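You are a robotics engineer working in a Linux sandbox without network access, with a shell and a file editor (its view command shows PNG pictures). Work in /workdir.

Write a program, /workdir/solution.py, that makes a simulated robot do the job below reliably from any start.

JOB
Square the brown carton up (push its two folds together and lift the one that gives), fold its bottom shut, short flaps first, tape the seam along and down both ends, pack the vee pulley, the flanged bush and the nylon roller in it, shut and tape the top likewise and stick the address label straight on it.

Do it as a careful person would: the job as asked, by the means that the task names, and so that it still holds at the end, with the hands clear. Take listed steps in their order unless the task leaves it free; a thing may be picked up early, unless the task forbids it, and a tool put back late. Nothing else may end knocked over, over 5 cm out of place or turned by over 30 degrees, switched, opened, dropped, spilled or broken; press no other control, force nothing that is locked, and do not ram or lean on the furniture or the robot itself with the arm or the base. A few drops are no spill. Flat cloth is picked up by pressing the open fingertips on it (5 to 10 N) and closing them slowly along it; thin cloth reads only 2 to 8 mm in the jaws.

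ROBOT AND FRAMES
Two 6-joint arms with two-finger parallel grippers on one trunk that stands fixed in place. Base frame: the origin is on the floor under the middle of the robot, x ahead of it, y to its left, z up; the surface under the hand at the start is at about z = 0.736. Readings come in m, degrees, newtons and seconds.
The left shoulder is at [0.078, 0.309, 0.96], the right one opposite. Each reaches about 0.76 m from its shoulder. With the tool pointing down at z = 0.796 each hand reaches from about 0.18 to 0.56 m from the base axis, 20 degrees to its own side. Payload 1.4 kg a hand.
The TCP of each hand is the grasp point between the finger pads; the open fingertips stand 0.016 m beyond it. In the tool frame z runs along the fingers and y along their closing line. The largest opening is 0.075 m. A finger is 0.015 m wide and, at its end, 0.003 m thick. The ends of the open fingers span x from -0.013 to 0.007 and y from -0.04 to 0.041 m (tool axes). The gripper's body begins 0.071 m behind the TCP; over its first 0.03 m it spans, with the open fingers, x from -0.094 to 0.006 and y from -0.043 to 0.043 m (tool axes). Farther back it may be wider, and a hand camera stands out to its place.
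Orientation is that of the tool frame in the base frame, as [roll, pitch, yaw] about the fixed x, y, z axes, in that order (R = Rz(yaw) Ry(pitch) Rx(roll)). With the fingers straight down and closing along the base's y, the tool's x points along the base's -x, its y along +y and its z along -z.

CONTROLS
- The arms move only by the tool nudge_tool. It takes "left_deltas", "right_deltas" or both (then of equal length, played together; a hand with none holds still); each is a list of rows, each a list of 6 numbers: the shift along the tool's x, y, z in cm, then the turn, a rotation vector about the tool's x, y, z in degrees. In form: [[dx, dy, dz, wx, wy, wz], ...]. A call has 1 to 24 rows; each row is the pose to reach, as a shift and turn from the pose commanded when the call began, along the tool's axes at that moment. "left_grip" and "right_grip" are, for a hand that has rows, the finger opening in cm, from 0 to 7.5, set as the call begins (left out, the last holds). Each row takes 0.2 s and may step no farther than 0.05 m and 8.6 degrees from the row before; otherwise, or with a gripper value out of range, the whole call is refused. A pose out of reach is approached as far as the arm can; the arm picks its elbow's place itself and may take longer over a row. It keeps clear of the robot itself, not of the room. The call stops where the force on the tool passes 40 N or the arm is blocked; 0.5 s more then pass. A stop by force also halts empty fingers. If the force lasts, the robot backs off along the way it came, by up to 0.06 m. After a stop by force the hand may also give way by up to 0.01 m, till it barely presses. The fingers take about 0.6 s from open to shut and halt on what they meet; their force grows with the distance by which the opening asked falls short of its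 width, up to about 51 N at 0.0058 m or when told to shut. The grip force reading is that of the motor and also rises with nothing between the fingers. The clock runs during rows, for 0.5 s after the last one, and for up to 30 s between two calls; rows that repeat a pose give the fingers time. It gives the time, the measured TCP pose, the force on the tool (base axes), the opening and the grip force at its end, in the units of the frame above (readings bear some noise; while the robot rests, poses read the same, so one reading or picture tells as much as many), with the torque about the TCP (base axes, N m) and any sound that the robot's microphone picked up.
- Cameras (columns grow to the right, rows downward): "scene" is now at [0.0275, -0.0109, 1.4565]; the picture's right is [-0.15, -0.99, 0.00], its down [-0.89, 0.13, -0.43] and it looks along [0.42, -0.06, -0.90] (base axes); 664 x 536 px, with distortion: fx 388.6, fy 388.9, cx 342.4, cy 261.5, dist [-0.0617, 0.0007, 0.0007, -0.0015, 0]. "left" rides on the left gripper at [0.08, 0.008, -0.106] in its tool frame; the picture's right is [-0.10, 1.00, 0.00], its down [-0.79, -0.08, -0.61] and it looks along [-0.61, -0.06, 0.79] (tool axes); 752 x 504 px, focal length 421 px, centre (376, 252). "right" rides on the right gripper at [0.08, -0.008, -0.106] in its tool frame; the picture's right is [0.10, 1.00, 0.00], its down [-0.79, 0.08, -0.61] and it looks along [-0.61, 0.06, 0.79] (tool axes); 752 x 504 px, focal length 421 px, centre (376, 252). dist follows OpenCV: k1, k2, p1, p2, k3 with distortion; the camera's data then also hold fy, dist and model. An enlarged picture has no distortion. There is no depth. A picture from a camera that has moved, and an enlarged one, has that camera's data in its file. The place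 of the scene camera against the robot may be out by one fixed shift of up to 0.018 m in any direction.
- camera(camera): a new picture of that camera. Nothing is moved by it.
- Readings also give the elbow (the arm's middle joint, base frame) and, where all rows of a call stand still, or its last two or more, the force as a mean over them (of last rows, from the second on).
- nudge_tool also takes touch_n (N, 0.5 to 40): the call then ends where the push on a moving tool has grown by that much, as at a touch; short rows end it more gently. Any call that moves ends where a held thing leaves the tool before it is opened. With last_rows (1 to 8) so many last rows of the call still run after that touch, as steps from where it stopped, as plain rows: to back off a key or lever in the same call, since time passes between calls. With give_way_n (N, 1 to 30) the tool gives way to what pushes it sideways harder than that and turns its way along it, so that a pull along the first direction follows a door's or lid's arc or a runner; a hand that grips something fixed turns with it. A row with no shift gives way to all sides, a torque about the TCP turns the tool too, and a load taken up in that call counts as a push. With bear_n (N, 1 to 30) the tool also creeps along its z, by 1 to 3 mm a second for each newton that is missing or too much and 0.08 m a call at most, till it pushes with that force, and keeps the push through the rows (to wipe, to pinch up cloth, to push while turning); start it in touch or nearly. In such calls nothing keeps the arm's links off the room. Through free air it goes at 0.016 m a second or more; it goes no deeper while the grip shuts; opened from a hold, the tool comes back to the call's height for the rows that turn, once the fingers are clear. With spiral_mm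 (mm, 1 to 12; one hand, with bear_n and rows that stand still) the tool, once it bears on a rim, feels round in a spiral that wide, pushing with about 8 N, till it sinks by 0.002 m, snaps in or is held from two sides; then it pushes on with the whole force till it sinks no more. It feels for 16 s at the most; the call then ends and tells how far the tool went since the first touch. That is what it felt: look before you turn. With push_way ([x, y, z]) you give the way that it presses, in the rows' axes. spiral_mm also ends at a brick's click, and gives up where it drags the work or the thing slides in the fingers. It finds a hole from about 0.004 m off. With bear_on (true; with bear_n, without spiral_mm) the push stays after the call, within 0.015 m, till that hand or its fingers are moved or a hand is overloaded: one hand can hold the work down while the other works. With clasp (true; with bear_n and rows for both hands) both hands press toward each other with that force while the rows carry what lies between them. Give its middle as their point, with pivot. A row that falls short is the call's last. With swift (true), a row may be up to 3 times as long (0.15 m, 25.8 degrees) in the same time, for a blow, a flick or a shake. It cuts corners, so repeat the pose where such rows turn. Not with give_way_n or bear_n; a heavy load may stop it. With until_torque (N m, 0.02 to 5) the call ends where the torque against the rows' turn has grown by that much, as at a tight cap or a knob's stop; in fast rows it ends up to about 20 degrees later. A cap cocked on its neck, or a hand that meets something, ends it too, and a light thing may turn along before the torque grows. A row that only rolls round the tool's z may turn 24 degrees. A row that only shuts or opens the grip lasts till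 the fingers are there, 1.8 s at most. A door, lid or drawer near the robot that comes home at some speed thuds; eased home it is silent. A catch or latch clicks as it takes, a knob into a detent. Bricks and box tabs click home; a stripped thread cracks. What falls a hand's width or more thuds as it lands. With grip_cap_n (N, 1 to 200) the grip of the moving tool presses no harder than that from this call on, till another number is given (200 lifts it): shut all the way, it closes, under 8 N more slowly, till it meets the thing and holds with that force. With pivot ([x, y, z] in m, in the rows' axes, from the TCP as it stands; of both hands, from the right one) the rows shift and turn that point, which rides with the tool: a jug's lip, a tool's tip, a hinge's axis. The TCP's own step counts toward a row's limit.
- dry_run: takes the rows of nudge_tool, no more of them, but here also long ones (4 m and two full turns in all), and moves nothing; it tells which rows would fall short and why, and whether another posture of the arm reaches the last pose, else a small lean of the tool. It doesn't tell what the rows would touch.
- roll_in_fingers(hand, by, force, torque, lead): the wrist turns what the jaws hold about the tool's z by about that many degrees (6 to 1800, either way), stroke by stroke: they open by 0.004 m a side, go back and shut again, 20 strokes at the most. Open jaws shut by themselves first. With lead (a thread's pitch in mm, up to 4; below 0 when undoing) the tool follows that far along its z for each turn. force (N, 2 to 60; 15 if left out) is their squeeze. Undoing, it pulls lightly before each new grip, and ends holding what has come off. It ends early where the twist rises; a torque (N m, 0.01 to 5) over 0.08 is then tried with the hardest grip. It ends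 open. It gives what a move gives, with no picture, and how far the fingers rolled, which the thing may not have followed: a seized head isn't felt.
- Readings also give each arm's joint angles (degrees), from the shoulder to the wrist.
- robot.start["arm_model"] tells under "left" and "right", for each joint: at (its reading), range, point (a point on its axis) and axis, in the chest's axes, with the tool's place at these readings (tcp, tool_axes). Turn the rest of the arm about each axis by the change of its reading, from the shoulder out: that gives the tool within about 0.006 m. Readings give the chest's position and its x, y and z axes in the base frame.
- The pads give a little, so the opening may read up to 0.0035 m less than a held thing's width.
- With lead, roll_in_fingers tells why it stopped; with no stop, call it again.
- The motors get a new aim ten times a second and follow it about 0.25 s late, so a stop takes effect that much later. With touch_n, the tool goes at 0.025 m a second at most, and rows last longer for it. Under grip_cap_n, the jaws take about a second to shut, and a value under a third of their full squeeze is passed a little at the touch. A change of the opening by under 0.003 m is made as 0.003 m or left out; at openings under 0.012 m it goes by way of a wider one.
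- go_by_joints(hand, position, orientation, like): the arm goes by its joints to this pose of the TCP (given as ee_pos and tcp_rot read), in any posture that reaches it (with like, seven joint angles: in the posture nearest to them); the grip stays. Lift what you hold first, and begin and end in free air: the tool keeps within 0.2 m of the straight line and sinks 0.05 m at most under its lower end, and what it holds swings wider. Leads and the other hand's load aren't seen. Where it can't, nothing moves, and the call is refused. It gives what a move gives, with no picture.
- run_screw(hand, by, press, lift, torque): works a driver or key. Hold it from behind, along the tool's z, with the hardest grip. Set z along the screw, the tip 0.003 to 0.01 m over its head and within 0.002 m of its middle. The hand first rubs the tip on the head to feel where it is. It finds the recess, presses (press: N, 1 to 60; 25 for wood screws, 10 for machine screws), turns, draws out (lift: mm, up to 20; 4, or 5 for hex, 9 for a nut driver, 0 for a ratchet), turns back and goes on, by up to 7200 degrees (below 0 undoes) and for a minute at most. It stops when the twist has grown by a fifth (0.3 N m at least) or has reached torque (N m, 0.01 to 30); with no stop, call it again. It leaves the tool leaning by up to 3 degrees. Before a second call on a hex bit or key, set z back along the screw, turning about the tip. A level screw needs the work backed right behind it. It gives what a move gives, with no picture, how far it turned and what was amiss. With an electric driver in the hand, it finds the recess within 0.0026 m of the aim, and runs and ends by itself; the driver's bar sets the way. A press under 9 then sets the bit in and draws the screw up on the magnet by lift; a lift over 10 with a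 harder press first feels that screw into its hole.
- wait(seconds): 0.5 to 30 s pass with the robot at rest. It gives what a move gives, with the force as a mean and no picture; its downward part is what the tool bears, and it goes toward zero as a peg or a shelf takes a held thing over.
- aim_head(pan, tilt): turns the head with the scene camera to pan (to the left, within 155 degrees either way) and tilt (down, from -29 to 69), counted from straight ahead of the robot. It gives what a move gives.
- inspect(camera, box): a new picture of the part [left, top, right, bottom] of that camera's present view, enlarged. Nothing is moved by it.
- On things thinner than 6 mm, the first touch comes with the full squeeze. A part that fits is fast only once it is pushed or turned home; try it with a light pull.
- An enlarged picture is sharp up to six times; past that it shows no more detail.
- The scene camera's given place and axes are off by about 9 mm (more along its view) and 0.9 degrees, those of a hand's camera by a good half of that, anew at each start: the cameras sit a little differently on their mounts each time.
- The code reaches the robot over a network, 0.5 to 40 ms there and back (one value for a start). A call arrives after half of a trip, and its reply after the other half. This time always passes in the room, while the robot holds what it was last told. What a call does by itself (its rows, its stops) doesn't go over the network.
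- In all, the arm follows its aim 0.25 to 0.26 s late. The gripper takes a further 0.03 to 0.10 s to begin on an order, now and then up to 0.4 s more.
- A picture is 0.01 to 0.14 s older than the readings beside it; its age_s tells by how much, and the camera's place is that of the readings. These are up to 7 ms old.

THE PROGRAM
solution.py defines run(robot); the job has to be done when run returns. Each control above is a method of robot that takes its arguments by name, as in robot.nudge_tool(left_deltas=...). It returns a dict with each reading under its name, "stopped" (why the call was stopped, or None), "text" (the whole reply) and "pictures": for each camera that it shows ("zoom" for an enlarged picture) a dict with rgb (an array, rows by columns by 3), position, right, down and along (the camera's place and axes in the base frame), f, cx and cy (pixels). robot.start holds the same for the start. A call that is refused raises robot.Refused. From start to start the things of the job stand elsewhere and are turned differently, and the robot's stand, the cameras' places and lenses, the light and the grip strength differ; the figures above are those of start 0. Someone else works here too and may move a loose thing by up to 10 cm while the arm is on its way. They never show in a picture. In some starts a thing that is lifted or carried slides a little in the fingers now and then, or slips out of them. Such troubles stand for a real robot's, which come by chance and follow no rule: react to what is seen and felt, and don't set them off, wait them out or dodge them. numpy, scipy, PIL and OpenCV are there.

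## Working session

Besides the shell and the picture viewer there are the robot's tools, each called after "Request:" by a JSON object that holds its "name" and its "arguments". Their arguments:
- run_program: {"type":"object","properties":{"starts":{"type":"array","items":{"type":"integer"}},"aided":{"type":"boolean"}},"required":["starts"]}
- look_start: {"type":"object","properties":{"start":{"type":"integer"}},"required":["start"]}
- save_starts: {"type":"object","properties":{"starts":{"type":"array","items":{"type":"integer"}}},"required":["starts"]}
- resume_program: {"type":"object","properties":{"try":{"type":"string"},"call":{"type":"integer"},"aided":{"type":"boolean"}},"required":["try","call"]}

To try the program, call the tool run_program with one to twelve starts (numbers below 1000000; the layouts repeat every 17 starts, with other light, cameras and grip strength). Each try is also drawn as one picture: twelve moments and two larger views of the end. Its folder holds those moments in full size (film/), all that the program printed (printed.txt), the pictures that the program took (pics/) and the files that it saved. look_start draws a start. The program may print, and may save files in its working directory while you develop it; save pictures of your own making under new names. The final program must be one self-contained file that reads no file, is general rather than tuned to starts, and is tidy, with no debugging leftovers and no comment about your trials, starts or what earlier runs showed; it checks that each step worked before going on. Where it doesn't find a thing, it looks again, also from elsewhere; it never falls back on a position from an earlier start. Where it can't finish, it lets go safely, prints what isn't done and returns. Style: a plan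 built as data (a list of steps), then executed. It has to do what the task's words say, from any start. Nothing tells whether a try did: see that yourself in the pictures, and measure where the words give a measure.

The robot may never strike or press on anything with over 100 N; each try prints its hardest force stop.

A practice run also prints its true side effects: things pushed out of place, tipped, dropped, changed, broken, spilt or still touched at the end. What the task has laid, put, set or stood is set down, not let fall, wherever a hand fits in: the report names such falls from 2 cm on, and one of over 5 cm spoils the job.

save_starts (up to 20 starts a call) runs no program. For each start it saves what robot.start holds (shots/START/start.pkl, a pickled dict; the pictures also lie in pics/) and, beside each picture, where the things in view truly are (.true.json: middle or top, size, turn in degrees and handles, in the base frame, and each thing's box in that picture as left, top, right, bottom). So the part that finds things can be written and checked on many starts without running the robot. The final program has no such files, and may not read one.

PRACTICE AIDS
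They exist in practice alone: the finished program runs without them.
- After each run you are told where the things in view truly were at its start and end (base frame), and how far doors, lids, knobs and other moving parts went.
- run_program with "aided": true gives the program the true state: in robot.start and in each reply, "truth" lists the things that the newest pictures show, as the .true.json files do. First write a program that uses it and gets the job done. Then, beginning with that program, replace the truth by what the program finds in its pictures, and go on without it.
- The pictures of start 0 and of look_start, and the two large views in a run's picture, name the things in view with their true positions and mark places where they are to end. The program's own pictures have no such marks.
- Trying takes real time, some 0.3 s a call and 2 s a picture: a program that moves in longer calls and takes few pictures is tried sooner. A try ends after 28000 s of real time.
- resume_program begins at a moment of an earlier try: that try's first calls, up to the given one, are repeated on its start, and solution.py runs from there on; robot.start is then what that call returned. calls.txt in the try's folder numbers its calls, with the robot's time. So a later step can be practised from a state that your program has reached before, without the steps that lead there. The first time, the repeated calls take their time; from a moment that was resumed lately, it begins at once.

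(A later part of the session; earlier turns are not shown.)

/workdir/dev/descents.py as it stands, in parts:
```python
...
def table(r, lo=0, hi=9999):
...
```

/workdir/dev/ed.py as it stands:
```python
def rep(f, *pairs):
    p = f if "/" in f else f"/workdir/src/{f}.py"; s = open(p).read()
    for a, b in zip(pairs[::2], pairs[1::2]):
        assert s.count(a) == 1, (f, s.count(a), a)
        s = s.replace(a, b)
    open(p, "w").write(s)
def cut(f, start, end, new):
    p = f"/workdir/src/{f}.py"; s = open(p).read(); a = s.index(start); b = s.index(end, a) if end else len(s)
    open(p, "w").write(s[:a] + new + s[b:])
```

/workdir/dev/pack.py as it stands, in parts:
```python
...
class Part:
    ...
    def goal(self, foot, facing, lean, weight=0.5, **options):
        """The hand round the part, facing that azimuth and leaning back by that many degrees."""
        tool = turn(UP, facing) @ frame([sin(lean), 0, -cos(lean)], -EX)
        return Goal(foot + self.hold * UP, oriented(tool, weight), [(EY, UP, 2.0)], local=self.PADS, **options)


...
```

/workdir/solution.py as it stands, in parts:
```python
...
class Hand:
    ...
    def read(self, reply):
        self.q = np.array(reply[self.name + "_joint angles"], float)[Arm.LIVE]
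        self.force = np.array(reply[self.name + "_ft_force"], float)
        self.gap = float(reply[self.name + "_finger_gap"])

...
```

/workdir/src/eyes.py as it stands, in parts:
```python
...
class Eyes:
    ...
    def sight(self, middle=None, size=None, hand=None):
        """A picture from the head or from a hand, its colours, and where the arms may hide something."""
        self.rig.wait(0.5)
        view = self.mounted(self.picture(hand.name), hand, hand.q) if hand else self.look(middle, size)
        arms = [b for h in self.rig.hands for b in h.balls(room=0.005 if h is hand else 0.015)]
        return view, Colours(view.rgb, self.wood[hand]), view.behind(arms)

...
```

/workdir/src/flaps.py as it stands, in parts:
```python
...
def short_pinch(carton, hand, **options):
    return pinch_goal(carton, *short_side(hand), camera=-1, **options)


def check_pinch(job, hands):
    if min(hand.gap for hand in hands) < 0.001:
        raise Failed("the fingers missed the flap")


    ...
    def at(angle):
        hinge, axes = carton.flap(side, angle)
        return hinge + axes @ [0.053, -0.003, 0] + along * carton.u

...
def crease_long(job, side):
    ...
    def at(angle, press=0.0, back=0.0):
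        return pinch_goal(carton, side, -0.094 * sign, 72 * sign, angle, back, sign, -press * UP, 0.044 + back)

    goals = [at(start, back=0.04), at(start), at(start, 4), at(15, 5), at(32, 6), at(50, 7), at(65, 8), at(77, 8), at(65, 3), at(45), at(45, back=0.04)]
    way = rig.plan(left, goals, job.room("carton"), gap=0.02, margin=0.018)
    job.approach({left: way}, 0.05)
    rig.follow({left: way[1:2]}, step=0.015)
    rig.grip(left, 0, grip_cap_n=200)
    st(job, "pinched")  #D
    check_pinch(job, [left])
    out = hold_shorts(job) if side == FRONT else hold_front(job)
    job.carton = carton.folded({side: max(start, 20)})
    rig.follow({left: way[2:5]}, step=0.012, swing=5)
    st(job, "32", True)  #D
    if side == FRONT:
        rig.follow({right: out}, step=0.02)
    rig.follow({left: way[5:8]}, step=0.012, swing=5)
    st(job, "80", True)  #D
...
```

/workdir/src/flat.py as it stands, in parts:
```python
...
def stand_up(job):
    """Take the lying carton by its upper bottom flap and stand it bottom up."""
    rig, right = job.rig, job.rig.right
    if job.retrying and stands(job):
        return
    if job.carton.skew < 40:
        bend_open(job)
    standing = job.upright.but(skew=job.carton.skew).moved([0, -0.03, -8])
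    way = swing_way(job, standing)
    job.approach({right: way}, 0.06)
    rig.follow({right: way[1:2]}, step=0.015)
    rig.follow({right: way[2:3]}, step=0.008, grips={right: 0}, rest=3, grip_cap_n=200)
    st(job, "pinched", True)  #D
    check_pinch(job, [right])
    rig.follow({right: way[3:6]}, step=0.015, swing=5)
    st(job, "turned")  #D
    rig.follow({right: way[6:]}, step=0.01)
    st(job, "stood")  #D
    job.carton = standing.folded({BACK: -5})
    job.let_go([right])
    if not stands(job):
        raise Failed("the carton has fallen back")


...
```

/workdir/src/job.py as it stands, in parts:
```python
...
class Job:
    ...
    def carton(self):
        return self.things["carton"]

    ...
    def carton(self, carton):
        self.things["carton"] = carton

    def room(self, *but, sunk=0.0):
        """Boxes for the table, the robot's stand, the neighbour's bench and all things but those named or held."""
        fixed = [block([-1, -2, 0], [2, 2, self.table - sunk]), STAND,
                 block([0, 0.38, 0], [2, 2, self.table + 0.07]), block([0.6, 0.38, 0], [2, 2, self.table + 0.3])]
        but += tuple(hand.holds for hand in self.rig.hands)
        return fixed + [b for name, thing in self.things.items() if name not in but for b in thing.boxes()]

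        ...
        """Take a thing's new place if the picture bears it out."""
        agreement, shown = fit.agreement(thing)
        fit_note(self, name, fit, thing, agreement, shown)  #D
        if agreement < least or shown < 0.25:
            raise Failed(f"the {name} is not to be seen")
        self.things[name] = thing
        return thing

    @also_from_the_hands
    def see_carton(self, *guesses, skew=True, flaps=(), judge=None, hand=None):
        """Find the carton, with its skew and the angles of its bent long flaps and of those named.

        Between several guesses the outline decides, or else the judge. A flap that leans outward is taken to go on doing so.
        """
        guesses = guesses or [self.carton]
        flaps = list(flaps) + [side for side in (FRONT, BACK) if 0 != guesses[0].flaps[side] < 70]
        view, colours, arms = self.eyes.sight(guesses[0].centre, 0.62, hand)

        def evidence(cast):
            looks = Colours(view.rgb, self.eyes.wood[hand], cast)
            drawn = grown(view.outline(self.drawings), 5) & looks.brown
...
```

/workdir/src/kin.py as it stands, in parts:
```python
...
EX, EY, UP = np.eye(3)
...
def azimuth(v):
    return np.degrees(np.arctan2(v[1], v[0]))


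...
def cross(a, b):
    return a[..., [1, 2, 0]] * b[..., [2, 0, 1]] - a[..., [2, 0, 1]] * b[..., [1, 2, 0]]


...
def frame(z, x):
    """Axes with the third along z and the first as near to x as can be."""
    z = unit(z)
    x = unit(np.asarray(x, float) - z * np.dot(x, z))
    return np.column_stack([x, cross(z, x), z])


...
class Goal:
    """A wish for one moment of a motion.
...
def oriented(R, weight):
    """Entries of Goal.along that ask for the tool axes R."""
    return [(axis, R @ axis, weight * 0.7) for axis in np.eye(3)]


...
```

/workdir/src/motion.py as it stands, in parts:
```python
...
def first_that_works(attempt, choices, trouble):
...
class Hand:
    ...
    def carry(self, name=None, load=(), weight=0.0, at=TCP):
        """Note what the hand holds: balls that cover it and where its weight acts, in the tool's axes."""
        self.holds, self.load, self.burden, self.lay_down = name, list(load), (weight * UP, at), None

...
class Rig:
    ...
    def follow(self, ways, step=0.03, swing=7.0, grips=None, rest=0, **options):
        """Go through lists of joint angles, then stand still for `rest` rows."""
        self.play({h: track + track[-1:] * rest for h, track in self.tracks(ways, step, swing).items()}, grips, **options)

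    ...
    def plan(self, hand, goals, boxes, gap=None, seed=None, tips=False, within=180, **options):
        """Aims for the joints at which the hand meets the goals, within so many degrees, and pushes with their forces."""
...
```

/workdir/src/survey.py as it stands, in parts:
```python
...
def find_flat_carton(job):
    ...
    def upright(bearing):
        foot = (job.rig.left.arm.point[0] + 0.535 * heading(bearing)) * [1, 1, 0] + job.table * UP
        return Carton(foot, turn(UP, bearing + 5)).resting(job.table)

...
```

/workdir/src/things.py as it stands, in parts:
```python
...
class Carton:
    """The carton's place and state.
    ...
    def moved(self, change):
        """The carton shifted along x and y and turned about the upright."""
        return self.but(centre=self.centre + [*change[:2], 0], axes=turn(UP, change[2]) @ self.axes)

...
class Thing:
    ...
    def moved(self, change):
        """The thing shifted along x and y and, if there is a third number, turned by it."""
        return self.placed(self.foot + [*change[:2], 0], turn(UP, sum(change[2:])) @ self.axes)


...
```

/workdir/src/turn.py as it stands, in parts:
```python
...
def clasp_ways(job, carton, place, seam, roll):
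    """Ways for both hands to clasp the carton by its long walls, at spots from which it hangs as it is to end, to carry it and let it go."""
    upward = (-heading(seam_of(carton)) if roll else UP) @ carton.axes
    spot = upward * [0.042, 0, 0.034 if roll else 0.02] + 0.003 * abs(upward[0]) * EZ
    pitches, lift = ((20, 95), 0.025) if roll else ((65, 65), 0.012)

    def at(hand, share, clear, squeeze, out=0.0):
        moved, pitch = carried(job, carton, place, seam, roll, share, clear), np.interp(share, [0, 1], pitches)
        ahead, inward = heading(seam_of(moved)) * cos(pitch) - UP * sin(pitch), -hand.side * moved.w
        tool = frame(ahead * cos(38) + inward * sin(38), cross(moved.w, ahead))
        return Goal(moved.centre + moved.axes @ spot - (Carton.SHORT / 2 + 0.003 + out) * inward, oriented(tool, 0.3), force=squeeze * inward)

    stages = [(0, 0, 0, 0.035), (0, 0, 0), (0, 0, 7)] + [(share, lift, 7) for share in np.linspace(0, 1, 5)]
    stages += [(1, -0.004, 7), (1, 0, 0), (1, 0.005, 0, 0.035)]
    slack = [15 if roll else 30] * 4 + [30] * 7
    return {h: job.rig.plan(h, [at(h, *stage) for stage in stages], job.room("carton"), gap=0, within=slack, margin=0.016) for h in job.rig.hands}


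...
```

```bash
cd /workdir && sed -n '/== 14/,/== 15/p' runs/097_start38/say.txt | cut -c1-200; sed -n '/== 21/,/== 22/p' runs/097_start38/say.txt | cut -c1-200 | head -24;  sed -n '/== 21/,/== 22/p' runs/097_start39/say.txt | cut -c1-200 | head -20
```

```text
444 == 14 open the top wide t=895
446 see carton a=0.97 s=0.95 [ 0.423 -0.1    0.791] az=-43 nz=0 th=90 [0 0 0 0] err [ 6  9 -2] 2.2 th -2 fl [ 0  1  0 -1]
453 pushed [ 0.415 -0.105  0.793] az=-46 nz=0 th=92 [  0   0   0 -38] gaps 74 2 lag [-41   2 -36] [ 4 -1 -1]
460 see carton a=0.96 s=0.97 [ 0.392 -0.068  0.791] az=-43 nz=0 th=90 [  0   0   0 -21] err [ 4  9 -2] 2.0 th -2 fl [ 0  1  0 -1]
460 at failure [ 0.387 -0.077  0.792] az=-45 nz=0 th=92 [  0  -1   0 -20] gaps 75 75 lag [-3 -1 -1] [-1  0  1]
461 FAILED the flap does not stay open <- spread_flap
465 see carton a=0.97 s=0.97 [ 0.392 -0.068  0.791] az=-44 nz=0 th=90 [  0   0   0 -21]
465 plan right in clasp_ways: miss 0 depth -16 off 20
467 clasped [ 0.387 -0.076  0.792] az=-46 nz=0 th=92 [  0  -1   0 -20] gaps 0 0 lag [ -6 -37  14] [ 7 44 38]
468 down [ 0.415 -0.108  0.794] az=-45 nz=1 th=92 [  0  -1   0 -20] gaps 0 0 lag [ -7 -41   8] [ 3 36 34]
473 see carton a=0.98 s=0.96 [ 0.421 -0.099  0.791] az=-42 nz=0 th=90 [  0   0   0 -21] err [ 6 10 -2] 2.5 th -2 fl [ 0  1  0 -1]
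480 pushed [ 0.416 -0.106  0.793] az=-46 nz=0 th=92 [   0    0    0 -104] gaps 75 2 lag [ -8  -1 -10] [0 0 0]
488 see carton a=0.99 s=0.98 [ 0.42  -0.096  0.791] az=-43 nz=0 th=90 [  0   0   0 -63] err [ 5  9 -2] 2.4 th -2 fl [ 0  0  0 -2]
488 == 15 pack the vee pulley t=1000
629 == 21 tape the top t=1295
631 see gun a=0.89 s=0.93 [ 0.443 -0.546  0.741] 40 err [21 11] 0.9
633 see carton a=1.00 s=0.98 [ 0.421 -0.099  0.791] az=-52 nz=0 th=90 [53 85 36 85]
635 clasped [ 0.418 -0.111  0.792] az=-54 nz=0 th=92 [53 88 36 88] gaps 0 0 lag [ -7 -45   7] [ 3 41 40]
636 down [ 0.415 -0.11   0.792] az=-45 nz=0 th=92 [53 88 36 88] gaps 0 0 lag [ -3 -42  12] [ 0 37 32]
641 see carton a=0.98 s=0.98 [ 0.42  -0.099  0.791] az=-43 nz=0 th=90 [54 85 36 85]
643 front down [ 0.416 -0.109  0.792] az=-44 nz=0 th=92 [90 90 36 90] gaps 0 0 lag [ 0  1 -1] [-18 -31 -36]
646 both down [ 0.416 -0.109  0.792] az=-44 nz=0 th=92 [90 90 88 90] gaps 40 0 lag [-32  -8 -41] [-18 -31 -36]
649 shut [ 0.416 -0.109  0.792] az=-44 nz=0 th=92 [90 90 88 90] gaps 40 0 lag [-62  -4 -67] [ 1 -2 -2]
651 see carton a=0.98 s=0.69 [ 0.42  -0.098  0.791] az=-42 nz=0 th=90 [90 90 90 90] err [ 5 11 -2] 1.9 th -2 fl [0 0 2 0]
653 see gun a=0.89 s=0.93 [ 0.443 -0.546  0.741] 40
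658 gun taken gap 21.8 roller [ 386 -179  -52] true [ 366 -311 -195] F [-1.  0. -5.] [ 0.416 -0.109  0.792] az=-44 nz=0 th=92 [90 90 88 90]
661 gun ready gap 22.1 roller [148   0 -43] true [144   5 -43] F [ 2.  1. -4.] [ 0.416 -0.109  0.792] az=-44 nz=0 th=92 [90 90 88 90]
663 at failure [ 0.416 -0.109  0.792] az=-44 nz=0 th=92 [90 90 88 90] gaps 40 22 lag [-62  -3 -67] [ 4  2 33]
664 FAILED the gun has slipped in the fingers <- tape_seam run_gun
673 gun laid gap 21.8 roller [ 391 -183  -65] true [ 374 -295 -206] F [-3.  1.  2.] [ 0.415 -0.109  0.792] az=-44 nz=0 th=92 [53 88 52 88]
681 see gun a=0.89 s=0.93 [ 0.452 -0.545  0.741] 39 err [21 11] 1.2
683 see carton a=0.99 s=0.98 [ 0.42  -0.099  0.791] az=-43 nz=0 th=90 [53 90 55 90]
685 front down [ 0.416 -0.109  0.792] az=-45 nz=0 th=92 [90 90 52 90] gaps 60 0 lag [0 0 0] [-15 -24 -35]
687 both down [ 0.416 -0.109  0.792] az=-45 nz=0 th=92 [90 90 90 90] gaps 40 0 lag [-31   1 -40] [-15 -25 -36]
690 shut [ 0.416 -0.109  0.792] az=-45 nz=0 th=92 [90 90 90 90] gaps 40 0 lag [-61   4 -66] [ 1 -1  2]
692 see carton a=0.99 s=0.67 [ 0.42  -0.098  0.791] az=-42 nz=0 th=90 [90 90 90 90] err [ 5 11 -2] 2.1 th -2 fl [0 0 0 0]
694 see gun a=0.85 s=0.93 [ 0.452 -0.545  0.741] 39 err [21 11] 0.5
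699 gun taken gap 21.8 roller [ 393 -176  -51] true [ 372 -301 -195] F [ 4. -1. -6.] [ 0.416 -0.109  0.792] az=-44 nz=0 th=92 [90 90 90 90]
564 == 21 tape the top t=1090
566 see gun a=0.87 s=0.92 [ 0.468 -0.505  0.747] 45 err [-15 -11] -3.0
568 see carton a=0.97 s=0.98 [ 0.436 -0.076  0.797] az=-43 nz=0 th=90 [53 85 35 85]
570 front down [ 0.439 -0.065  0.796] az=-41 nz=0 th=92 [90 90 36 90] gaps 30 0 lag [1 2 0] [-12 -30 -38]
573 both down [ 0.439 -0.065  0.796] az=-41 nz=0 th=92 [90 90 89 90] gaps 40 0 lag [-31  -6 -39] [-12 -31 -38]
576 shut [ 0.439 -0.065  0.796] az=-41 nz=0 th=92 [90 90 89 90] gaps 40 0 lag [-60  -6 -66] [-1  0 -4]
578 see carton a=0.95 s=0.72 [ 0.436 -0.076  0.797] az=-43 nz=0 th=90 [90 90 90 90] err [ -3 -11   1] -1.8 th -2 fl [0 0 1 0]
580 see gun a=0.86 s=0.92 [ 0.468 -0.505  0.747] 45
585 gun taken gap 21.8 roller [ 371 -155  -51] true [ 367 -290 -196] F [ 2.  0. -6.] [ 0.439 -0.065  0.796] az=-41 nz=0 th=92 [90 90 89 90]
586 ! nudge_tool stopped=stopped in row 5 (right hand): the held thing left the tool; the commanded pose is now the {}
588 at failure [ 0.44  -0.066  0.796] az=-41 nz=0 th=92 [85 90 81 90] gaps 40 0 lag [ 0 -1 -2] [0 1 0]
589 FAILED an arm was stopped <- tape_seam run_gun follow play
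598 see gun a=0.87 s=0.92 [ 0.476 -0.523  0.747] 43 err [-15 -11] -3.2
600 see carton a=0.96 s=0.98 [ 0.437 -0.077  0.797] az=-43 nz=0 th=90 [53 90 54 90]
602 front down [ 0.44  -0.066  0.796] az=-41 nz=0 th=92 [90 90 52 90] gaps 60 0 lag [0 0 0] [-11 -29 -37]
604 both down [ 0.44  -0.066  0.796] az=-41 nz=0 th=92 [90 90 90 90] gaps 40 0 lag [-31   2 -38] [-12 -29 -38]
607 shut [ 0.44  -0.066  0.796] az=-41 nz=0 th=92 [90 90 90 90] gaps 40 0 lag [-61   2 -66] [-2 -2 -2]
609 see carton a=0.95 s=0.69 [ 0.437 -0.077  0.797] az=-43 nz=0 th=90 [90 90 90 90] err [ -3 -11   1] -2.1 th -2 fl [0 0 0 0]
611 see gun a=0.87 s=0.92 [ 0.476 -0.523  0.747] 43
616 gun taken gap 21.8 roller [ 388 -162  -51] true [ 380 -292 -196] F [ 1.  0. -6.] [ 0.44  -0.066  0.796] az=-41 nz=0 th=92 [90 90 90 90]
```

```bash
cd /workdir && python dev/build.py final && wc solution.py && (python -m pyflakes solution.py 2>&1 | head); grep -n -i -E "truth|debug|#D|#F|open\(|pickle|start [0-9]|trial|earlier run|TODO|say\(|_note\(|\bst\(" solution.py | head; python - <<'E'
import ast,re,collections
s=open('/workdir/solution.py').read(); t=ast.parse(s)
names=collections.Counter(re.findall(r"[A-Za-z_]\w*", s))
defs=set()
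for n in ast.walk(t):
    if isinstance(n,(ast.FunctionDef,ast.ClassDef)): defs.add(n.name)
    if isinstance(n,ast.Name) and isinstance(n.ctx,ast.Store): defs.add(n.id)
    if isinstance(n,ast.alias): defs.add((n.asname or n.name).split('.')[0])
print('unused',[d for d in defs if names[d]<2])
import builtins, symtable
def walk(tb):
    for sy in tb.get_symbols():
        if sy.is_global() and sy.is_referenced(): yield sy.get_name()
    for c in tb.get_children(): yield from walk(c)
g={}; exec(s,g)
print('undefined',{n for n in walk(symtable.symtable(s,'s','exec')) if n not in g and not hasattr(builtins,n)})
# unused locals
for f in ast.walk(t):
    if isinstance(f,ast.FunctionDef):
        st={n.id for n in ast.walk(f) if isinstance(n,ast.Name) and isinstance(n.ctx,ast.Store)}|{a.arg for a in f.args.args}
        ld={n.id for n in ast.walk(f) if isinstance(n,ast.Name) and isinstance(n.ctx,ast.Load)}
        u=st-ld-{'_','self','cls'}
        if u: print(f.name,u)
print(max(map(len,s.splitlines())), sum(len(l)>140 for l in s.splitlines()))
E
cat src/survey.py
```

```text
  2364  13969 112013 solution.py
python3.13: No module named pyflakes
348:            trial = np.clip(Q + step, self.arm.range[:, 0] + 2, self.arm.range[:, 1] - 2)
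349:            got = self.system(trial, which)
352:                Q, (cost, H, g), damping = trial, got, damping / 4
1495:def bend_open(job):
1544:        bend_open(job)
unused []
undefined {'pitch', 'y', 'a', 'x', 'z'}
check_pinch {'job'}
153 11
# ---------------------------------------------------------------- looking round

VIEWPOINTS = {
    "left": [
        [-30, -15, 140, 40, 30, 65], [10, 40, 65, 75, 80, -85], [20, 55, 65, 55, 25, 95],
        [25, 65, 35, 75, 35, 95], [30, 35, 75, 60, 100, 100], [50, 65, 25, 65, 85, 95],
        [65, 10, 130, 0, 120, -90], [75, 10, 135, 35, 155, -105], [75, 65, 40, 65, 145, -85],
    ],
    "right": [
        [-50, 40, 70, 70, 85, -95], [-40, 40, 70, 60, 90, 80], [-20, 25, 105, 70, 25, 95],
        [0, 55, 60, 60, 155, -90], [5, 10, 130, 5, 60, 100], [15, 65, 30, 75, 55, 35],
        [20, 30, 110, 25, 160, -105], [50, 45, 55, 70, 95, -100], [70, -10, 130, 70, 135, -15],
    ],
}


def find_furniture(job):
    """Find the table's edge and the leaflet."""
    view, colours, _ = job.eyes.sight()
    chart = Chart(job.table, 0.003, x=(1.3, 0.1))

    def largest(mask, gap):
        found = chart.patches(grown(grown(view.sample(chart.points, mask.astype(np.uint8)), gap), -gap))
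        if not found:
            raise Failed("the table is not as expected")
        return found[0]

    job.edge = cv2.convexHull(largest(colours.wood & (colours.light > -0.4), -3)[:, :2].astype(np.float32))[:, 0]
    paper = (colours.light > 0.12) & (colours.warmth < -0.04) & (colours.warmth > -0.25)
    rim = largest(grown(grown(solid(paper), -4), 4), 2)
    front = rim[rim[:, 0] < rim[:, 0].min() + 0.15]
    fit = Fit(view, view.outline([rim]) > 0, colours.wood)
    guess = Leaflet([front[:, 0].min() + 0.02, (front[:, 1].min() + front[:, 1].max()) / 2, job.table])
    leaflet = job.accept("leaflet", fit, fit.best(guess.moved, [0.02, 0.02, 8]), 0.3)
    job.drawings = [view.place + view.ray(rim[:, 0]) for rim in rims((colours.warmth > 0.1) & view.outline(leaflet.hulls()))]


def calibrate(job):
    """Show the table to both hands' cameras in several postures, to learn where cameras, fingers and table truly are."""
    rig, eyes = job.rig, job.eyes
    job.park()
    eyes.aim(job.table)
    find_furniture(job)
    chart = Chart(job.table)
    above = np.zeros(chart.points.shape, np.uint8)
    for y in (0.1, -0.55, -0.2):
        view = eyes.look(np.array([0.5, y, job.table]), 0.65)
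        inside = view.sample(chart.points, np.ones(view.rgb.shape[:2], np.float32)) > 0.999
        above[inside] = view.sample(chart.points)[inside]
    shots = {hand: [] for hand in rig.hands}
    for hand in rig.hands:
        for posture in VIEWPOINTS[hand.name]:
            rig.travel({hand: np.array(posture, float)}, job.room(sunk=-0.09), {hand: OPEN})
            rig.wait(0.5)
            shots[hand].append((hand.q, eyes.picture(hand.name)))
        rig.travel({hand: job.PARKED[hand.name]}, job.room(sunk=-0.09))
    job.table = eyes.calibrate(chart, above, shots)


def find_flat_carton(job):
    view, colours, _ = job.eyes.sight()
    chart = Chart(job.table + 0.008, 0.003, (0.85, 0.15), (0.3, -0.8))
    patches = chart.patches(grown(grown(view.sample(chart.points, (colours.brown & ~colours.orange).astype(np.uint8)), -3), 5))
    if not patches:
        raise Failed("the carton is not to be seen")
    middle, yaw, _, _ = oblong(patches[0])
    u = heading(wrap(yaw + 90, 180) - 90)
    return job.see_carton(Carton(middle, frame(cross(u, UP), u), Carton.FLAT), skew=False)


def find_things(job):
    find_furniture(job)
    find_flat_carton(job)
    for _ in ("in the whole picture", "enlarged"):
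        job.see_gun()
        job.see_label()
    for name in PARTS:
        job.see_part(name)
    job.gun_home = job.things["gun"]
    choose_places(job)


def choose_places(job):
    """Decide where the carton is to be squared up and where it is to stand, within both hands' reach and clear of what stays."""
    fixed = Obstacles([b for name in ("leaflet", "label", "gun") for b in job.things[name].boxes()])

    def lack(points, room):
        return np.maximum(room - fixed.gaps(points).min(axis=1), 0).max()

    def flat_cost(flat):
        edges = flat.centre + np.array([[u, 0.02, n] for u in np.linspace(-0.18, 0.18, 5) for n in np.linspace(-0.123, 0.123, 5)]) @ flat.axes.T
        hands = flat.centre + np.array([[-0.28, 0.07, -0.08], [-0.23, 0.07, -0.08], [0.26, 0.04, -0.08], [0.26, 0.04, 0]]) @ flat.axes.T
        return 5 * lack(edges, 0.03) + 3 * lack(hands, 0.04) + np.linalg.norm(flat.centre[:2] - [0.43, -0.22]) + 0.2 * flat.u[0]

    def upright(bearing):
        foot = (job.rig.left.arm.point[0] + 0.535 * heading(bearing)) * [1, 1, 0] + job.table * UP
        return Carton(foot, turn(UP, bearing + 5)).resting(job.table)

    def upright_cost(bearing):
        carton = upright(bearing)
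        hands = carton.centre + np.array([[0.24, 0, -0.03], [0.12, 0.09, -0.06], [0, 0.13, -0.06], [-0.105, 0.1, -0.06]]) @ carton.axes.T
        return lack(hands, 0.04) + 3 * max(0, 0.012 - job.inset(carton.fold(-1))) + 0.002 * abs(bearing + 45)

    centres = Chart(job.carton.centre[2], 0.01, (0.45, 0.405), (-0.17, -0.285)).points.reshape(-1, 3)
    flats = [Carton(centre, turn(UP, yaw) @ frame(-EX, -EY), Carton.FLAT) for centre in centres for yaw in (0, 4, 8, 12)]
    job.flat, job.upright = min(flats, key=flat_cost), upright(min(range(-53, -39), key=upright_cost))
    say("places", job.flat.centre, brief(job.upright))  #D
```

```bash
cd /workdir && for d in runs/09[5-7]_start*; do echo -n "$(basename $d): "; sed -n '/== 23/,$p' $d/say.txt | grep -E "plan|shift|aside|held|seen|label \[" | sed -E 's/^[0-9]+ //; s/plan (left|right) in //' | cut -c1-60 | tail -5 | tr '\n' '|'; echo; done; awk 'length>140{print FILENAME": "FNR": "$0}' src/*.py | grep -v '#D$'
```

```text
095_start22: label shift [-0. -0.  0.]|aside -30|label held 0.3035006605019815|seen [1.   0.99] [0.001 1.809]|
095_start26: label shift [-0. -0.  0.]|aside 0|label held 0.3630957263555082|seen [1. 1.] [0.003 0.47 ]|
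095_start27: label shift [-0. -0.  0.]|aside 0|label held 0.33017132109416525|seen [1.   0.99] [0.002 0.492]|
095_start28: label shift [-0. -0.  0.]|aside -30|label held 0.28051321864912354|seen [1.   0.99] [0.002 0.992]|
095_start29: label shift [-0.005 -0.03   0.   ]|aside -15|label held 0.29468638616903603|seen [1. 1.] [0.003 0.711]|
095_start32: label shift [-0. -0.  0.]|aside -30|label held 0.30810384870603846|seen [1.   0.99] [0.002 0.763]|
096_start30: label shift [-0. -0.  0.]|aside 0|label held 0.38069849142384793|seen [1. 1.] [0.002 0.077]|
096_start31: label shift [-0. -0.  0.]|aside 30|label held 0.3929603037055377|seen [1. 1.] [0.001 0.276]|
096_start33: label shift [-0.005 -0.03   0.   ]|aside 0|label held 0.36884977486696685|seen [1.   0.99] [0.002 0.08 ]|
096_start34: label shift [-0.005 -0.03   0.   ]|aside 15|label held 0.4952702146911245|seen [1.   0.99] [0.005 2.755]|
096_start35: label shift [-0. -0.  0.]|aside 0|label held 0.39006828057107384|seen [1. 1.] [0.004 0.669]|
096_start36: label shift [-0.005 -0.03   0.   ]|aside -30|label held 0.2850859330455323|seen [1.   0.98] [0.003 0.914]|
097_start37: label shift [-0.005 -0.03   0.   ]|aside -15|label held 0.3459256817994562|seen [1. 1.] [0.001 0.206]|
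097_start38: label shift [-0.005 -0.03   0.   ]|aside 0|label held 0.33371330863493875|seen [1. 1.] [0.005 1.507]|
097_start39: label shift [-0. -0.  0.]|aside -30|label held 0.2955961948499262|seen [1.   0.99] [0.001 0.874]|
097_start40: label shift [-0.015 -0.09   0.   ]|aside 0|label held 0.24426916440719743|seen [1.   0.99] [0.003 2.248]|
097_start41: label shift [-0. -0.  0.]|aside -30|label held 0.3009515928837402|seen [1. 1.] [0.003 0.417]|
097_start42: label shift [-0.005 -0.03   0.   ]|aside -15|label held 0.34743314625288874|seen [1.   0.98] [0.002 1.405]|
src/flaps.py: 36:     """One finger of the open hand against the short flap on its side, to push it in (1) or out (-1). The left hand leans clear of the right."""
src/flaps.py: 153:     goals = [at(start, back=0.04), at(start), at(start, 4), at(15, 5), at(32, 6), at(50, 7), at(65, 8), at(77, 8), at(65, 3), at(45), at(45, back=0.04)]
src/flat.py: 73:     stages = (0, 1.5, 0), (0, 4, 0), (8, 4, 1), (8, 14, 1.7), (8, 24, 2.2), (25, 14, 1), (45, 7, 1), (60, 4, 1), (40, 4, 1), (20, 4, 1), (15, 0, 0)
src/flat.py: 175:         rig.follow({h: rig.plan(h, [short_pinch(c, h) for c in cartons], job.room("carton"), seed=h.q) for h in rig.hands}, step=0.015, swing=5)
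src/flat.py: 181:     carry((carton.centre, 0.015, azimuth(carton.u), carton.skew + 10), (goal.centre, 0.015, seam - 15, 100), (goal.centre, 0.015, seam - 35, 140))
src/survey.py: 91:         edges = flat.centre + np.array([[u, 0.02, n] for u in np.linspace(-0.18, 0.18, 5) for n in np.linspace(-0.123, 0.123, 5)]) @ flat.axes.T
src/tape.py: 10:     "seam": [(0, 0, 0, 5, 7, 1.5), (-0.05, 0, 0, 25, 7, 1.5), (-0.095, 0, 0, 40, 6, 1), (-0.125, 0, 0, 46, 2, 1), (-0.115, -0.012, -90, 52, 0, 1)],
src/turn.py: 16:     """Ways for both hands to clasp the carton by its long walls, at spots from which it hangs as it is to end, to carry it and let it go."""
src/turn.py: 25:         return Goal(moved.centre + moved.axes @ spot - (Carton.SHORT / 2 + 0.003 + out) * inward, oriented(tool, 0.3), force=squeeze * inward)
src/turn.py: 30:     return {h: job.rig.plan(h, [at(h, *stage) for stage in stages], job.room("carton"), gap=0, within=slack, margin=0.016) for h in job.rig.hands}
src/turn.py: 86:     return first_that_works(tried, [(job.upright.centre + shift, seam) for shift in shifts for seam in (-20, -8)], "there is no room to turn the carton")
```

```bash
cd /workdir && cp -r src src_097 && python - <<'E'
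exec(open('dev/ed.py').read())
rep("flaps", '''    """One finger of the open hand against the short flap on its side, to push it in (1) or out (-1). The left hand leans clear of the right."""
''', '''    """One finger of the open hand against the short flap on its side, to push it in (1) or out (-1).

    The left hand leans clear of the right.
    """
''', '''    goals = [at(start, back=0.04), at(start), at(start, 4), at(15, 5), at(32, 6), at(50, 7), at(65, 8), at(77, 8), at(65, 3), at(45), at(45, back=0.04)]
''', '''    goals = [at(start, back=0.04), at(start), at(start, 4), at(15, 5), at(32, 6), at(50, 7), at(65, 8), at(77, 8),
             at(65, 3), at(45), at(45, back=0.04)]
''', "def check_pinch(job, hands):", "def check_pinch(hands):", "    check_pinch(job, hands)", "    check_pinch(hands)", "check_pinch(job, [left])", "check_pinch([left])")
rep("flat", "check_pinch(job, [right])", "check_pinch([right])",
'''    stages = (0, 1.5, 0), (0, 4, 0), (8, 4, 1), (8, 14, 1.7), (8, 24, 2.2), (25, 14, 1), (45, 7, 1), (60, 4, 1), (40, 4, 1), (20, 4, 1), (15, 0, 0)
''', '''    stages = [(0, 1.5, 0), (0, 4, 0), (8, 4, 1), (8, 14, 1.7), (8, 24, 2.2), (25, 14, 1), (45, 7, 1), (60, 4, 1),
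              (40, 4, 1), (20, 4, 1), (15, 0, 0)]
''', '''        rig.follow({h: rig.plan(h, [short_pinch(c, h) for c in cartons], job.room("carton"), seed=h.q) for h in rig.hands}, step=0.015, swing=5)
''', '''        ways = {h: rig.plan(h, [short_pinch(c, h) for c in cartons], job.room("carton"), seed=h.q) for h in rig.hands}
        rig.follow(ways, step=0.015, swing=5)
''', '''    carry((carton.centre, 0.015, azimuth(carton.u), carton.skew + 10), (goal.centre, 0.015, seam - 15, 100), (goal.centre, 0.015, seam - 35, 140))
''', '''    lifted = carton.centre, 0.015, azimuth(carton.u), carton.skew + 10
    carry(lifted, (goal.centre, 0.015, seam - 15, 100), (goal.centre, 0.015, seam - 35, 140))
''')
rep("survey", '''        edges = flat.centre + np.array([[u, 0.02, n] for u in np.linspace(-0.18, 0.18, 5) for n in np.linspace(-0.123, 0.123, 5)]) @ flat.axes.T
''', '''        sheet = [[u, 0.02, n] for u in np.linspace(-0.18, 0.18, 5) for n in np.linspace(-0.123, 0.123, 5)]
        edges = flat.centre + np.array(sheet) @ flat.axes.T
''', '''def find_flat_carton(job):
    view, colours, _ = job.eyes.sight()
''', '''@also_from_the_hands
def spot_flat_carton(job, hand=None):
    """A first guess at the flat carton, from the largest brown patch on the table."""
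    view, colours, _ = job.eyes.sight(hand=hand)
''', '''    return job.see_carton(Carton(middle, frame(cross(u, UP), u), Carton.FLAT), skew=False)
''', '''    return Carton(middle, frame(cross(u, UP), u), Carton.FLAT)
''', "    find_flat_carton(job)\n", "    job.see_carton(spot_flat_carton(job), skew=False)\n")
rep("tape", ''' (-0.125, 0, 0, 46, 2, 1), (-0.115, -0.012, -90, 52, 0, 1)],
''', ''' (-0.125, 0, 0, 46, 2, 1),
             (-0.115, -0.012, -90, 52, 0, 1)],
''')
rep("turn", '''    """Ways for both hands to clasp the carton by its long walls, at spots from which it hangs as it is to end, to carry it and let it go."""
''', '''    """Ways for both hands to clasp the carton by its long walls, carry it and let it go.

    They hold it at spots from which it hangs as it is to end.
    """
''', '''        return Goal(moved.centre + moved.axes @ spot - (Carton.SHORT / 2 + 0.003 + out) * inward, oriented(tool, 0.3), force=squeeze * inward)
''', '''        point = moved.centre + moved.axes @ spot - (Carton.SHORT / 2 + 0.003 + out) * inward
        return Goal(point, oriented(tool, 0.3), force=squeeze * inward)
''', '''    slack = [15 if roll else 30] * 4 + [30] * 7
    return {h: job.rig.plan(h, [at(h, *stage) for stage in stages], job.room("carton"), gap=0, within=slack, margin=0.016) for h in job.rig.hands}
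''', '''    slack, room = [15 if roll else 30] * 4 + [30] * 7, job.room("carton")
    return {h: job.rig.plan(h, [at(h, *stage) for stage in stages], room, gap=0, within=slack, margin=0.016) for h in job.rig.hands}
''', '''    return first_that_works(tried, [(job.upright.centre + shift, seam) for shift in shifts for seam in (-20, -8)], "there is no room to turn the carton")
''', '''    choices = [(job.upright.centre + shift, seam) for shift in shifts for seam in (-20, -8)]
    return first_that_works(tried, choices, "there is no room to turn the carton")
''')
import re
p='/workdir/src/kin.py'; s=open(p).read(); open(p,'w').write(re.sub(r'\btrial\b','moved',s))
E
grep -n "moved" src/kin.py; grep -n "find_flat_carton" -r dev/*.py | head -3; cat src/cam.py src/eyes.py
```

```text
348:            moved = np.clip(Q + step, self.arm.range[:, 0] + 2, self.arm.range[:, 1] - 2)
349:            got = self.system(moved, which)
352:                Q, (cost, H, g), damping = moved, got, damping / 4
dev/dry.py:33:find_flat_carton = lambda job: job.carton
# ---------------------------------------------------------------- pictures


class View:
    """A picture with its camera's data."""

    def __init__(self, picture):
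        self.rgb = np.asarray(picture["rgb"])
        self.place = np.array(picture["position"], float)
        self.axes = Rot.from_matrix(np.column_stack([picture[key] for key in ("right", "down", "along")])).as_matrix()
        self.K = np.array([[picture["f"], 0, picture["cx"]], [0, picture.get("fy", picture["f"]), picture["cy"]], [0, 0, 1.0]])
        self.dist = np.array(picture.get("dist", np.zeros(5)), float)

    def posed(self, place, axes):
        view = copy.copy(self)
        view.place, view.axes = place, axes
        return view

    def pixel(self, points):
        c = (np.asarray(points, float) - self.place) @ self.axes
        depth = np.maximum(c[..., 2], 0.002)
        x, y = c[..., 0] / depth, c[..., 1] / depth
        if self.dist.any():
            k1, k2, p1, p2, k3 = self.dist
            r2 = np.minimum(x * x + y * y, 3.0)
            k = 1 + r2 * (k1 + r2 * (k2 + r2 * k3)) + (r2 < 3) * 2 * (p1 * y + p2 * x)
            x, y = x * k + p2 * r2, y * k + p1 * r2
        return np.stack([self.K[0, 0] * x + self.K[0, 2], self.K[1, 1] * y + self.K[1, 2]], axis=-1)

    def ray(self, pixels):
        pixels = np.asarray(pixels, float)
        xy = cv2.undistortPoints(pixels.reshape(-1, 1, 2), self.K, self.dist).reshape(-1, 2)
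        return (np.column_stack([xy, np.ones(len(xy))]) @ self.axes.T).reshape(pixels.shape[:-1] + (3,))

    def at_height(self, pixels, z):
        way = self.ray(pixels)
        return self.place + way * ((z - self.place[2]) / way[..., 2:])

    def sample(self, points, image=None):
        """What the picture, or an image made from it, shows at a grid of points; zero outside it."""
        at = np.clip(self.pixel(points), -10, 1e4).astype(np.float32)
        return cv2.remap(self.rgb if image is None else image, at[..., 0], at[..., 1], cv2.INTER_LINEAR)

    def outline(self, hulls):
        """A mask of what these convex bodies cover."""
        mask = np.zeros(self.rgb.shape[:2], np.uint8)
        for hull in hulls:
            cv2.fillConvexPoly(mask, cv2.convexHull(np.round(16 * np.clip(self.pixel(hull), -3000, 3000)).astype(np.int32)), 1, shift=4)
        return mask

    def share(self, points):
        """The share of a convex body that lies within the picture."""
        whole = cv2.contourArea(cv2.convexHull(self.pixel(points).astype(np.float32)))
        return min(1, self.outline([points]).sum() / (whole + 1))

    def behind(self, balls):
        """A mask of what these balls hide."""
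        hulls = []
        for centre, _, _, radius in balls:
            if (centre - self.place) @ self.axes[:, 2] > radius + 0.005:
                hulls.append(centre + radius * RING @ frame(centre - self.place, self.axes[:, 0]).T)
        return self.outline(hulls) > 0


class Chart:
    """A level grid of points, to see pictures from above."""

    def __init__(self, height, step=0.00125, x=(0.95, 0.15), y=(0.4, -0.85)):
        self.step, self.corner = step, np.array([x[0], y[0], height])
        self.points = self.point(np.dstack(np.meshgrid(np.arange((y[0] - y[1]) / step), np.arange((x[0] - x[1]) / step))))

    def point(self, pixels):
        return self.corner - self.step * np.asarray(pixels, float) @ [EY, EX]

    def patches(self, mask):
        return [self.point(rim[:, 0]) for rim in rims(mask)]


def oblong(points):
    """Middle, heading, length and width of the least rectangle round level points."""
    middle, sides, angle = cv2.minAreaRect(1000 * points[:, :2].astype(np.float32))
    return np.r_[np.divide(middle, 1000), points[0, 2]], angle + 90 * (sides[0] < sides[1]), max(sides) / 1000, min(sides) / 1000


def blur(image, sigma):
    return cv2.GaussianBlur(image.astype(np.float32), (0, 0), sigma)


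def grown(mask, pixels):
    """The mask widened by so many pixels, or narrowed if below zero."""
    disc = cv2.getStructuringElement(cv2.MORPH_ELLIPSE, (2 * abs(pixels) + 1,) * 2)
    return (cv2.dilate if pixels > 0 else cv2.erode)(mask.astype(np.uint8), disc) > 0


def rims(mask):
    """The outlines of a mask's patches, the largest first."""
    return sorted(cv2.findContours(mask.astype(np.uint8), cv2.RETR_EXTERNAL, cv2.CHAIN_APPROX_NONE)[0], key=cv2.contourArea, reverse=True)


def solid(mask):
    """The mask with its slits and holes filled."""
    return cv2.drawContours(np.zeros(mask.shape, np.uint8), rims(grown(grown(mask, 4), -4)), -1, 1, cv2.FILLED) > 0


def roundness(light, radius):
    """For each pixel, the share of the circle round it that runs along an edge."""
    down, right = np.gradient(blur(light, 1))
    edges = (right + 1j * down) ** 2 / (right ** 2 + down ** 2 + 0.015 ** 2)
    return sum((np.roll(edges, (-round(radius * y), -round(radius * x)), (0, 1)) * (x - 1j * y) ** 2).real for x, y, _ in RING) / len(RING)


def tones(rgb, sigma=1.0):
    """Logarithms of brightness, of red against green and of green against blue."""
    red, green, blue = np.log(blur(rgb, sigma) + 4).transpose(2, 0, 1)
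    return np.dstack([green, red - green, green - blue])


class Colours:
    """What each pixel of a picture looks like, judged against the tones of the table's wood. Shade is taken to be bluer by `cast`."""

    def __init__(self, rgb, wood, cast=0.0):
        tone = tones(rgb) - wood
        self.light, red, yellow = (tone + np.clip(-tone[..., :1] / 0.4, 0, 1) * [0, cast, 1.5 * cast]).astype(np.float32).transpose(2, 0, 1)
        self.redness, self.warmth = red, red + yellow
        self.wood = (np.abs(self.light) < 0.7) & (np.abs(red) < 0.05) & (yellow > -0.05) & (yellow < 0.09)
        self.grey = self.warmth < -0.09
        self.red = red - yellow > 0.3
        self.brown = (red > 0.075) & (self.warmth > 0.16) & ~self.red
        self.orange = (self.warmth > 0.42) & ~self.red
        self.white = self.grey & (self.light > 0.1)
# ---------------------------------------------------------------- the cameras


def grain(rgb, wood):
    """The fine pattern of the wood in a picture from above, and where there is wood."""
    mask = grown(grown(Colours(rgb, wood).wood, 1), -6).astype(np.float32)
    light = np.log(rgb.sum(axis=2) + 12.0) * mask
    fine, coarse = (blur(light, sigma) / (blur(mask, sigma) + 1e-6) for sigma in (0.9, 4))
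    return np.clip(fine - coarse, -0.06, 0.06) * mask, mask


def match_grain(seen, known, reach, half=18):
    """Pairs of pixels at which two pictures from above show the same piece of wood."""
    (pattern, mask), pairs, edge = seen, [], half + reach
    other, wood = (np.pad(part, edge) for part in known)
    other += (1 - wood) * np.random.default_rng(0).normal(0, 0.012, wood.shape)
    for row, col in half + half * np.argwhere(cv2.blur(mask, (2 * half,) * 2)[half:-half:half, half:-half:half] > 0.8):
        piece = pattern[row - half:row + half, col - half:col + half]
        score = cv2.matchTemplate(other[row:row + 2 * edge, col:col + 2 * edge], piece, cv2.TM_CCOEFF_NORMED)
        _, best, _, (x, y) = cv2.minMaxLoc(score)
        if best > 0.55 and 0 < x < 2 * reach and 0 < y < 2 * reach:
            fine = [(a - c) / (2 * (a - 2 * b + c) - 1e-9) for a, b, c in (score[y, x - 1:x + 2], score[y - 1:y + 2, x])]
            pairs.append([col, row, col + x - reach + fine[0], row + y - reach + fine[1]])
    pairs = np.array(pairs).reshape(-1, 2, 2).transpose(1, 0, 2)
    if pairs.shape[1] < 12:
        return pairs[:, :0]
    agree = cv2.findHomography(pairs[0].copy(), pairs[1].copy(), cv2.RANSAC, 1.5)[1].ravel() > 0
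    return pairs[:, agree & (agree.sum() >= 12)]


def tie_points(view, wood, chart, known):
    """Pixels of a hand's picture and the points of the chart that they show; none if the wood is not recognised."""
    def shifted(x):
        return view.posed(view.place + 0.02 * x[:3], tilted(4 * x[3:]) @ view.axes)

    guess, soft = view, blur(view.rgb, 0.8)
    for reach in (50, 8, 4):
        seen, same = match_grain(grain(guess.sample(chart.points, soft), wood), known, reach)
        pixels, points = guess.pixel(chart.point(seen)), chart.point(same)
        if not len(pixels):
            break
        guess = shifted(least_squares(lambda x: np.r_[(shifted(x).pixel(points) - pixels).ravel(), x], np.zeros(6), loss="soft_l1").x)
    return pixels[::1 + len(pixels) // 40], points[::1 + len(pixels) // 40]


class Eyes:
    """The three cameras, with what is known of their true places and colours."""

    HEAD = {"pan": -15, "tilt": 55}
    FINGERTIPS = np.array([[0.004, -0.0395, 0.016], [0.004, 0.0395, 0.016]])

    def __init__(self, rig):
        self.rig, self.robot = rig, rig.robot
        self.shift, self.swing, self.mounts, self.wood, self.whole = np.zeros(3), np.eye(3), {}, {}, None
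        for hand in rig.hands:
            (p, R), view = hand.arm.fk(hand.q), self.picture(hand.name)
            self.mounts[hand] = R.T @ (view.place - p), R.T @ view.axes

    def picture(self, camera):
        return View(self.robot.camera(camera=camera)["pictures"][camera])

    def aim(self, table):
        """Turn the head to the table and learn the colour of the wood."""
        self.rig.note(self.robot.aim_head(**self.HEAD))
        self.rig.wait(0.5)
        self.whole = self.picture("scene")
        self.wood[None] = np.median(tones(self.whole.sample(Chart(table, 0.003, (0.7, 0.35), (0.28, -0.75)).points)), axis=(0, 1))

    def look(self, middle=None, size=None):
        """A picture from the head, of everything or of so many metres round a point."""
        if middle is None:
            view = self.picture("scene")
        else:
            whole, extent = self.corrected(self.whole), np.array(self.whole.rgb.shape[1::-1])
            half = extent / 2 * min(1, size * whole.K[0, 0] / ((middle - whole.place) @ whole.axes[:, 2]) / extent[0])
            at = np.clip(whole.pixel(middle), half, extent - half)
            view = View(self.robot.inspect(camera="scene", box=[int(n) for n in np.r_[at - half, at + half]])["pictures"]["zoom"])
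        return self.corrected(view)

    def corrected(self, view):
        return view.posed(view.place + self.shift, self.swing @ view.axes)

    def mounted(self, view, hand, q):
        (p, R), (place, axes) = hand.arm.fk(q), self.mounts[hand]
        return view.posed(p + R @ place, R @ axes)

    def sight(self, middle=None, size=None, hand=None):
        """A picture from the head or from a hand, its colours, and where the arms may hide something."""
        self.rig.wait(0.5)
        view = self.mounted(self.picture(hand.name), hand, hand.q) if hand else self.look(middle, size)
        arms = [b for h in self.rig.hands for b in h.balls(room=0.005 if h is hand else 0.015)]
        return view, Colours(view.rgb, self.wood[hand]), view.behind(arms)

    def fingertips(self, hand, views):
        """Where the hand's camera shows the two open fingertips: as the tops of what is dark in most pictures."""
        dark = np.median([tones(view.rgb)[..., 0] for view in views], axis=0) < self.wood[hand][0] - 0.55
        dark, found = np.argwhere(grown(grown(dark, -1), 1))[:, ::-1], []
        for expected in views[0].posed(*self.mounts[hand]).pixel(self.FINGERTIPS):
            near = dark[np.linalg.norm(dark - expected, axis=1) < 55]
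            if not len(near):
                raise Failed(f"the {hand.name} camera does not show its fingers")
            top = near[:, 1].min()
            found.append([near[near[:, 1] <= top + 2, 0].mean(), top])
        return np.array(found)

    def weights(self, height, hand, q, view, pixels):
        """A matrix for the misses in a hand's picture, which plays down what a little play in the joints explains."""
        points = self.mounted(view, hand, q).at_height(pixels, height)
        play = np.array([(self.mounted(view, hand, q + 0.3 * joint).pixel(points) - pixels).ravel() / 3 for joint in np.eye(6)])
        explained = np.linalg.solve(play @ play.T + np.eye(6), play)
        return np.vstack([np.eye(pixels.size) - play.T @ explained, explained]) / 3

    def calibrate(self, chart, above, shots):
        """Find the errors of cameras and joints from the wood that head and hands both saw. Gives the table's height."""
        known, ties, tips, stated = grain(above, self.wood[None]), [], {}, dict(self.mounts)
        for hand, taken in shots.items():
            seen = np.vstack([view.sample(chart.points)[known[1] > 0] for _, view in taken])
            self.wood[hand] = np.median(tones(seen[None, seen[:, 1] > 70])[0], axis=0)
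            tips[hand] = self.fingertips(hand, [view for _, view in taken])
            found = [(hand, q, view, *tie_points(view, self.wood[hand], chart, known)) for q, view in taken]
            found = [tie for tie in found if len(tie[3])]
            if len(found) < 4:
                raise Failed(f"the {hand.name} camera does not recognise the table")
            ties += [(*tie, self.weights(chart.corner[2], *tie[:4])) for tie in found]

        def misses(x):
            self.shift, self.swing, table = 0.012 * x[:3], tilted(0.9 * x[3:6]), chart.corner[2] + 0.007 * x[6]
            out, head = [x], self.whole.place + self.shift
            for hand, y in zip(shots, x[7:].reshape(2, -1)):
                hand.arm = hand.stated.bent(2 * y[:6], 0.3 * y[12:].reshape(6, 3))
                self.mounts[hand] = stated[hand][0] + 0.005 * y[6:9], tilted(0.5 * y[9:12]) @ stated[hand][1]
                out.append((shots[hand][0][1].posed(*self.mounts[hand]).pixel(self.FINGERTIPS) - tips[hand]).ravel() / 2)
            for hand, q, view, pixels, points, weights in ties:
                rays = (points - self.whole.place) @ self.swing.T
                out.append(weights @ (self.mounted(view, hand, q).pixel(head + rays * (table - head[2]) / rays[:, 2:]) - pixels).ravel())
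            return np.concatenate(out)

        best = least_squares(misses, np.zeros(67), loss="cauchy", f_scale=3, max_nfev=25).x
        if np.median(np.abs(misses(best))) > 0.3:
            raise Failed("the cameras do not agree")
        calib_note(self, best, misses(best), ties)  #D
        return chart.corner[2] + 0.007 * best[6]


class Fit:
    """Moves a thing's outline onto the pixels that look like it and off those that do not."""

    def __init__(self, view, like, unlike):
        self.view, self.like, self.unlike = view, like.astype(np.uint8), (unlike & ~like).astype(np.uint8)

    def score(self, thing):
        mask = self.view.outline(thing.hulls())
        return cv2.countNonZero(mask & self.like) - cv2.countNonZero(mask & self.unlike)

    def best(self, make, steps):
        """The best of the things that make(changes) gives; the search begins with changes of these sizes."""
        x = np.zeros(len(steps))
        for size in (1, -0.5, 0.2):
            options = {"initial_simplex": x + size * np.eye(len(x) + 1, len(x), -1), "xatol": 0.02, "fatol": 5, "maxfev": 80 * len(x)}
            x = minimize(lambda x: x @ x - self.score(make(x * steps)), x, method="Nelder-Mead", options=options).x
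        return make(x * steps)

    def agreement(self, thing):
        """How well the pixels along the outline bear it out, from -1 to 1, and the share of the thing that is in sight."""
        mask = self.view.outline(thing.hulls()) > 0
        inner, outer = grown(mask, -2) & ~grown(mask, -8), grown(mask, 8) & ~grown(mask, 2)
        right, wrong = (int(self.like[a].sum() + self.unlike[b].sum()) for a, b in ((inner, outer), (outer, inner)))
        return (right - wrong) / (right + wrong + 1), self.view.share(np.vstack(thing.hulls())) * self.like[mask].sum() / (mask.sum() + 1)
```

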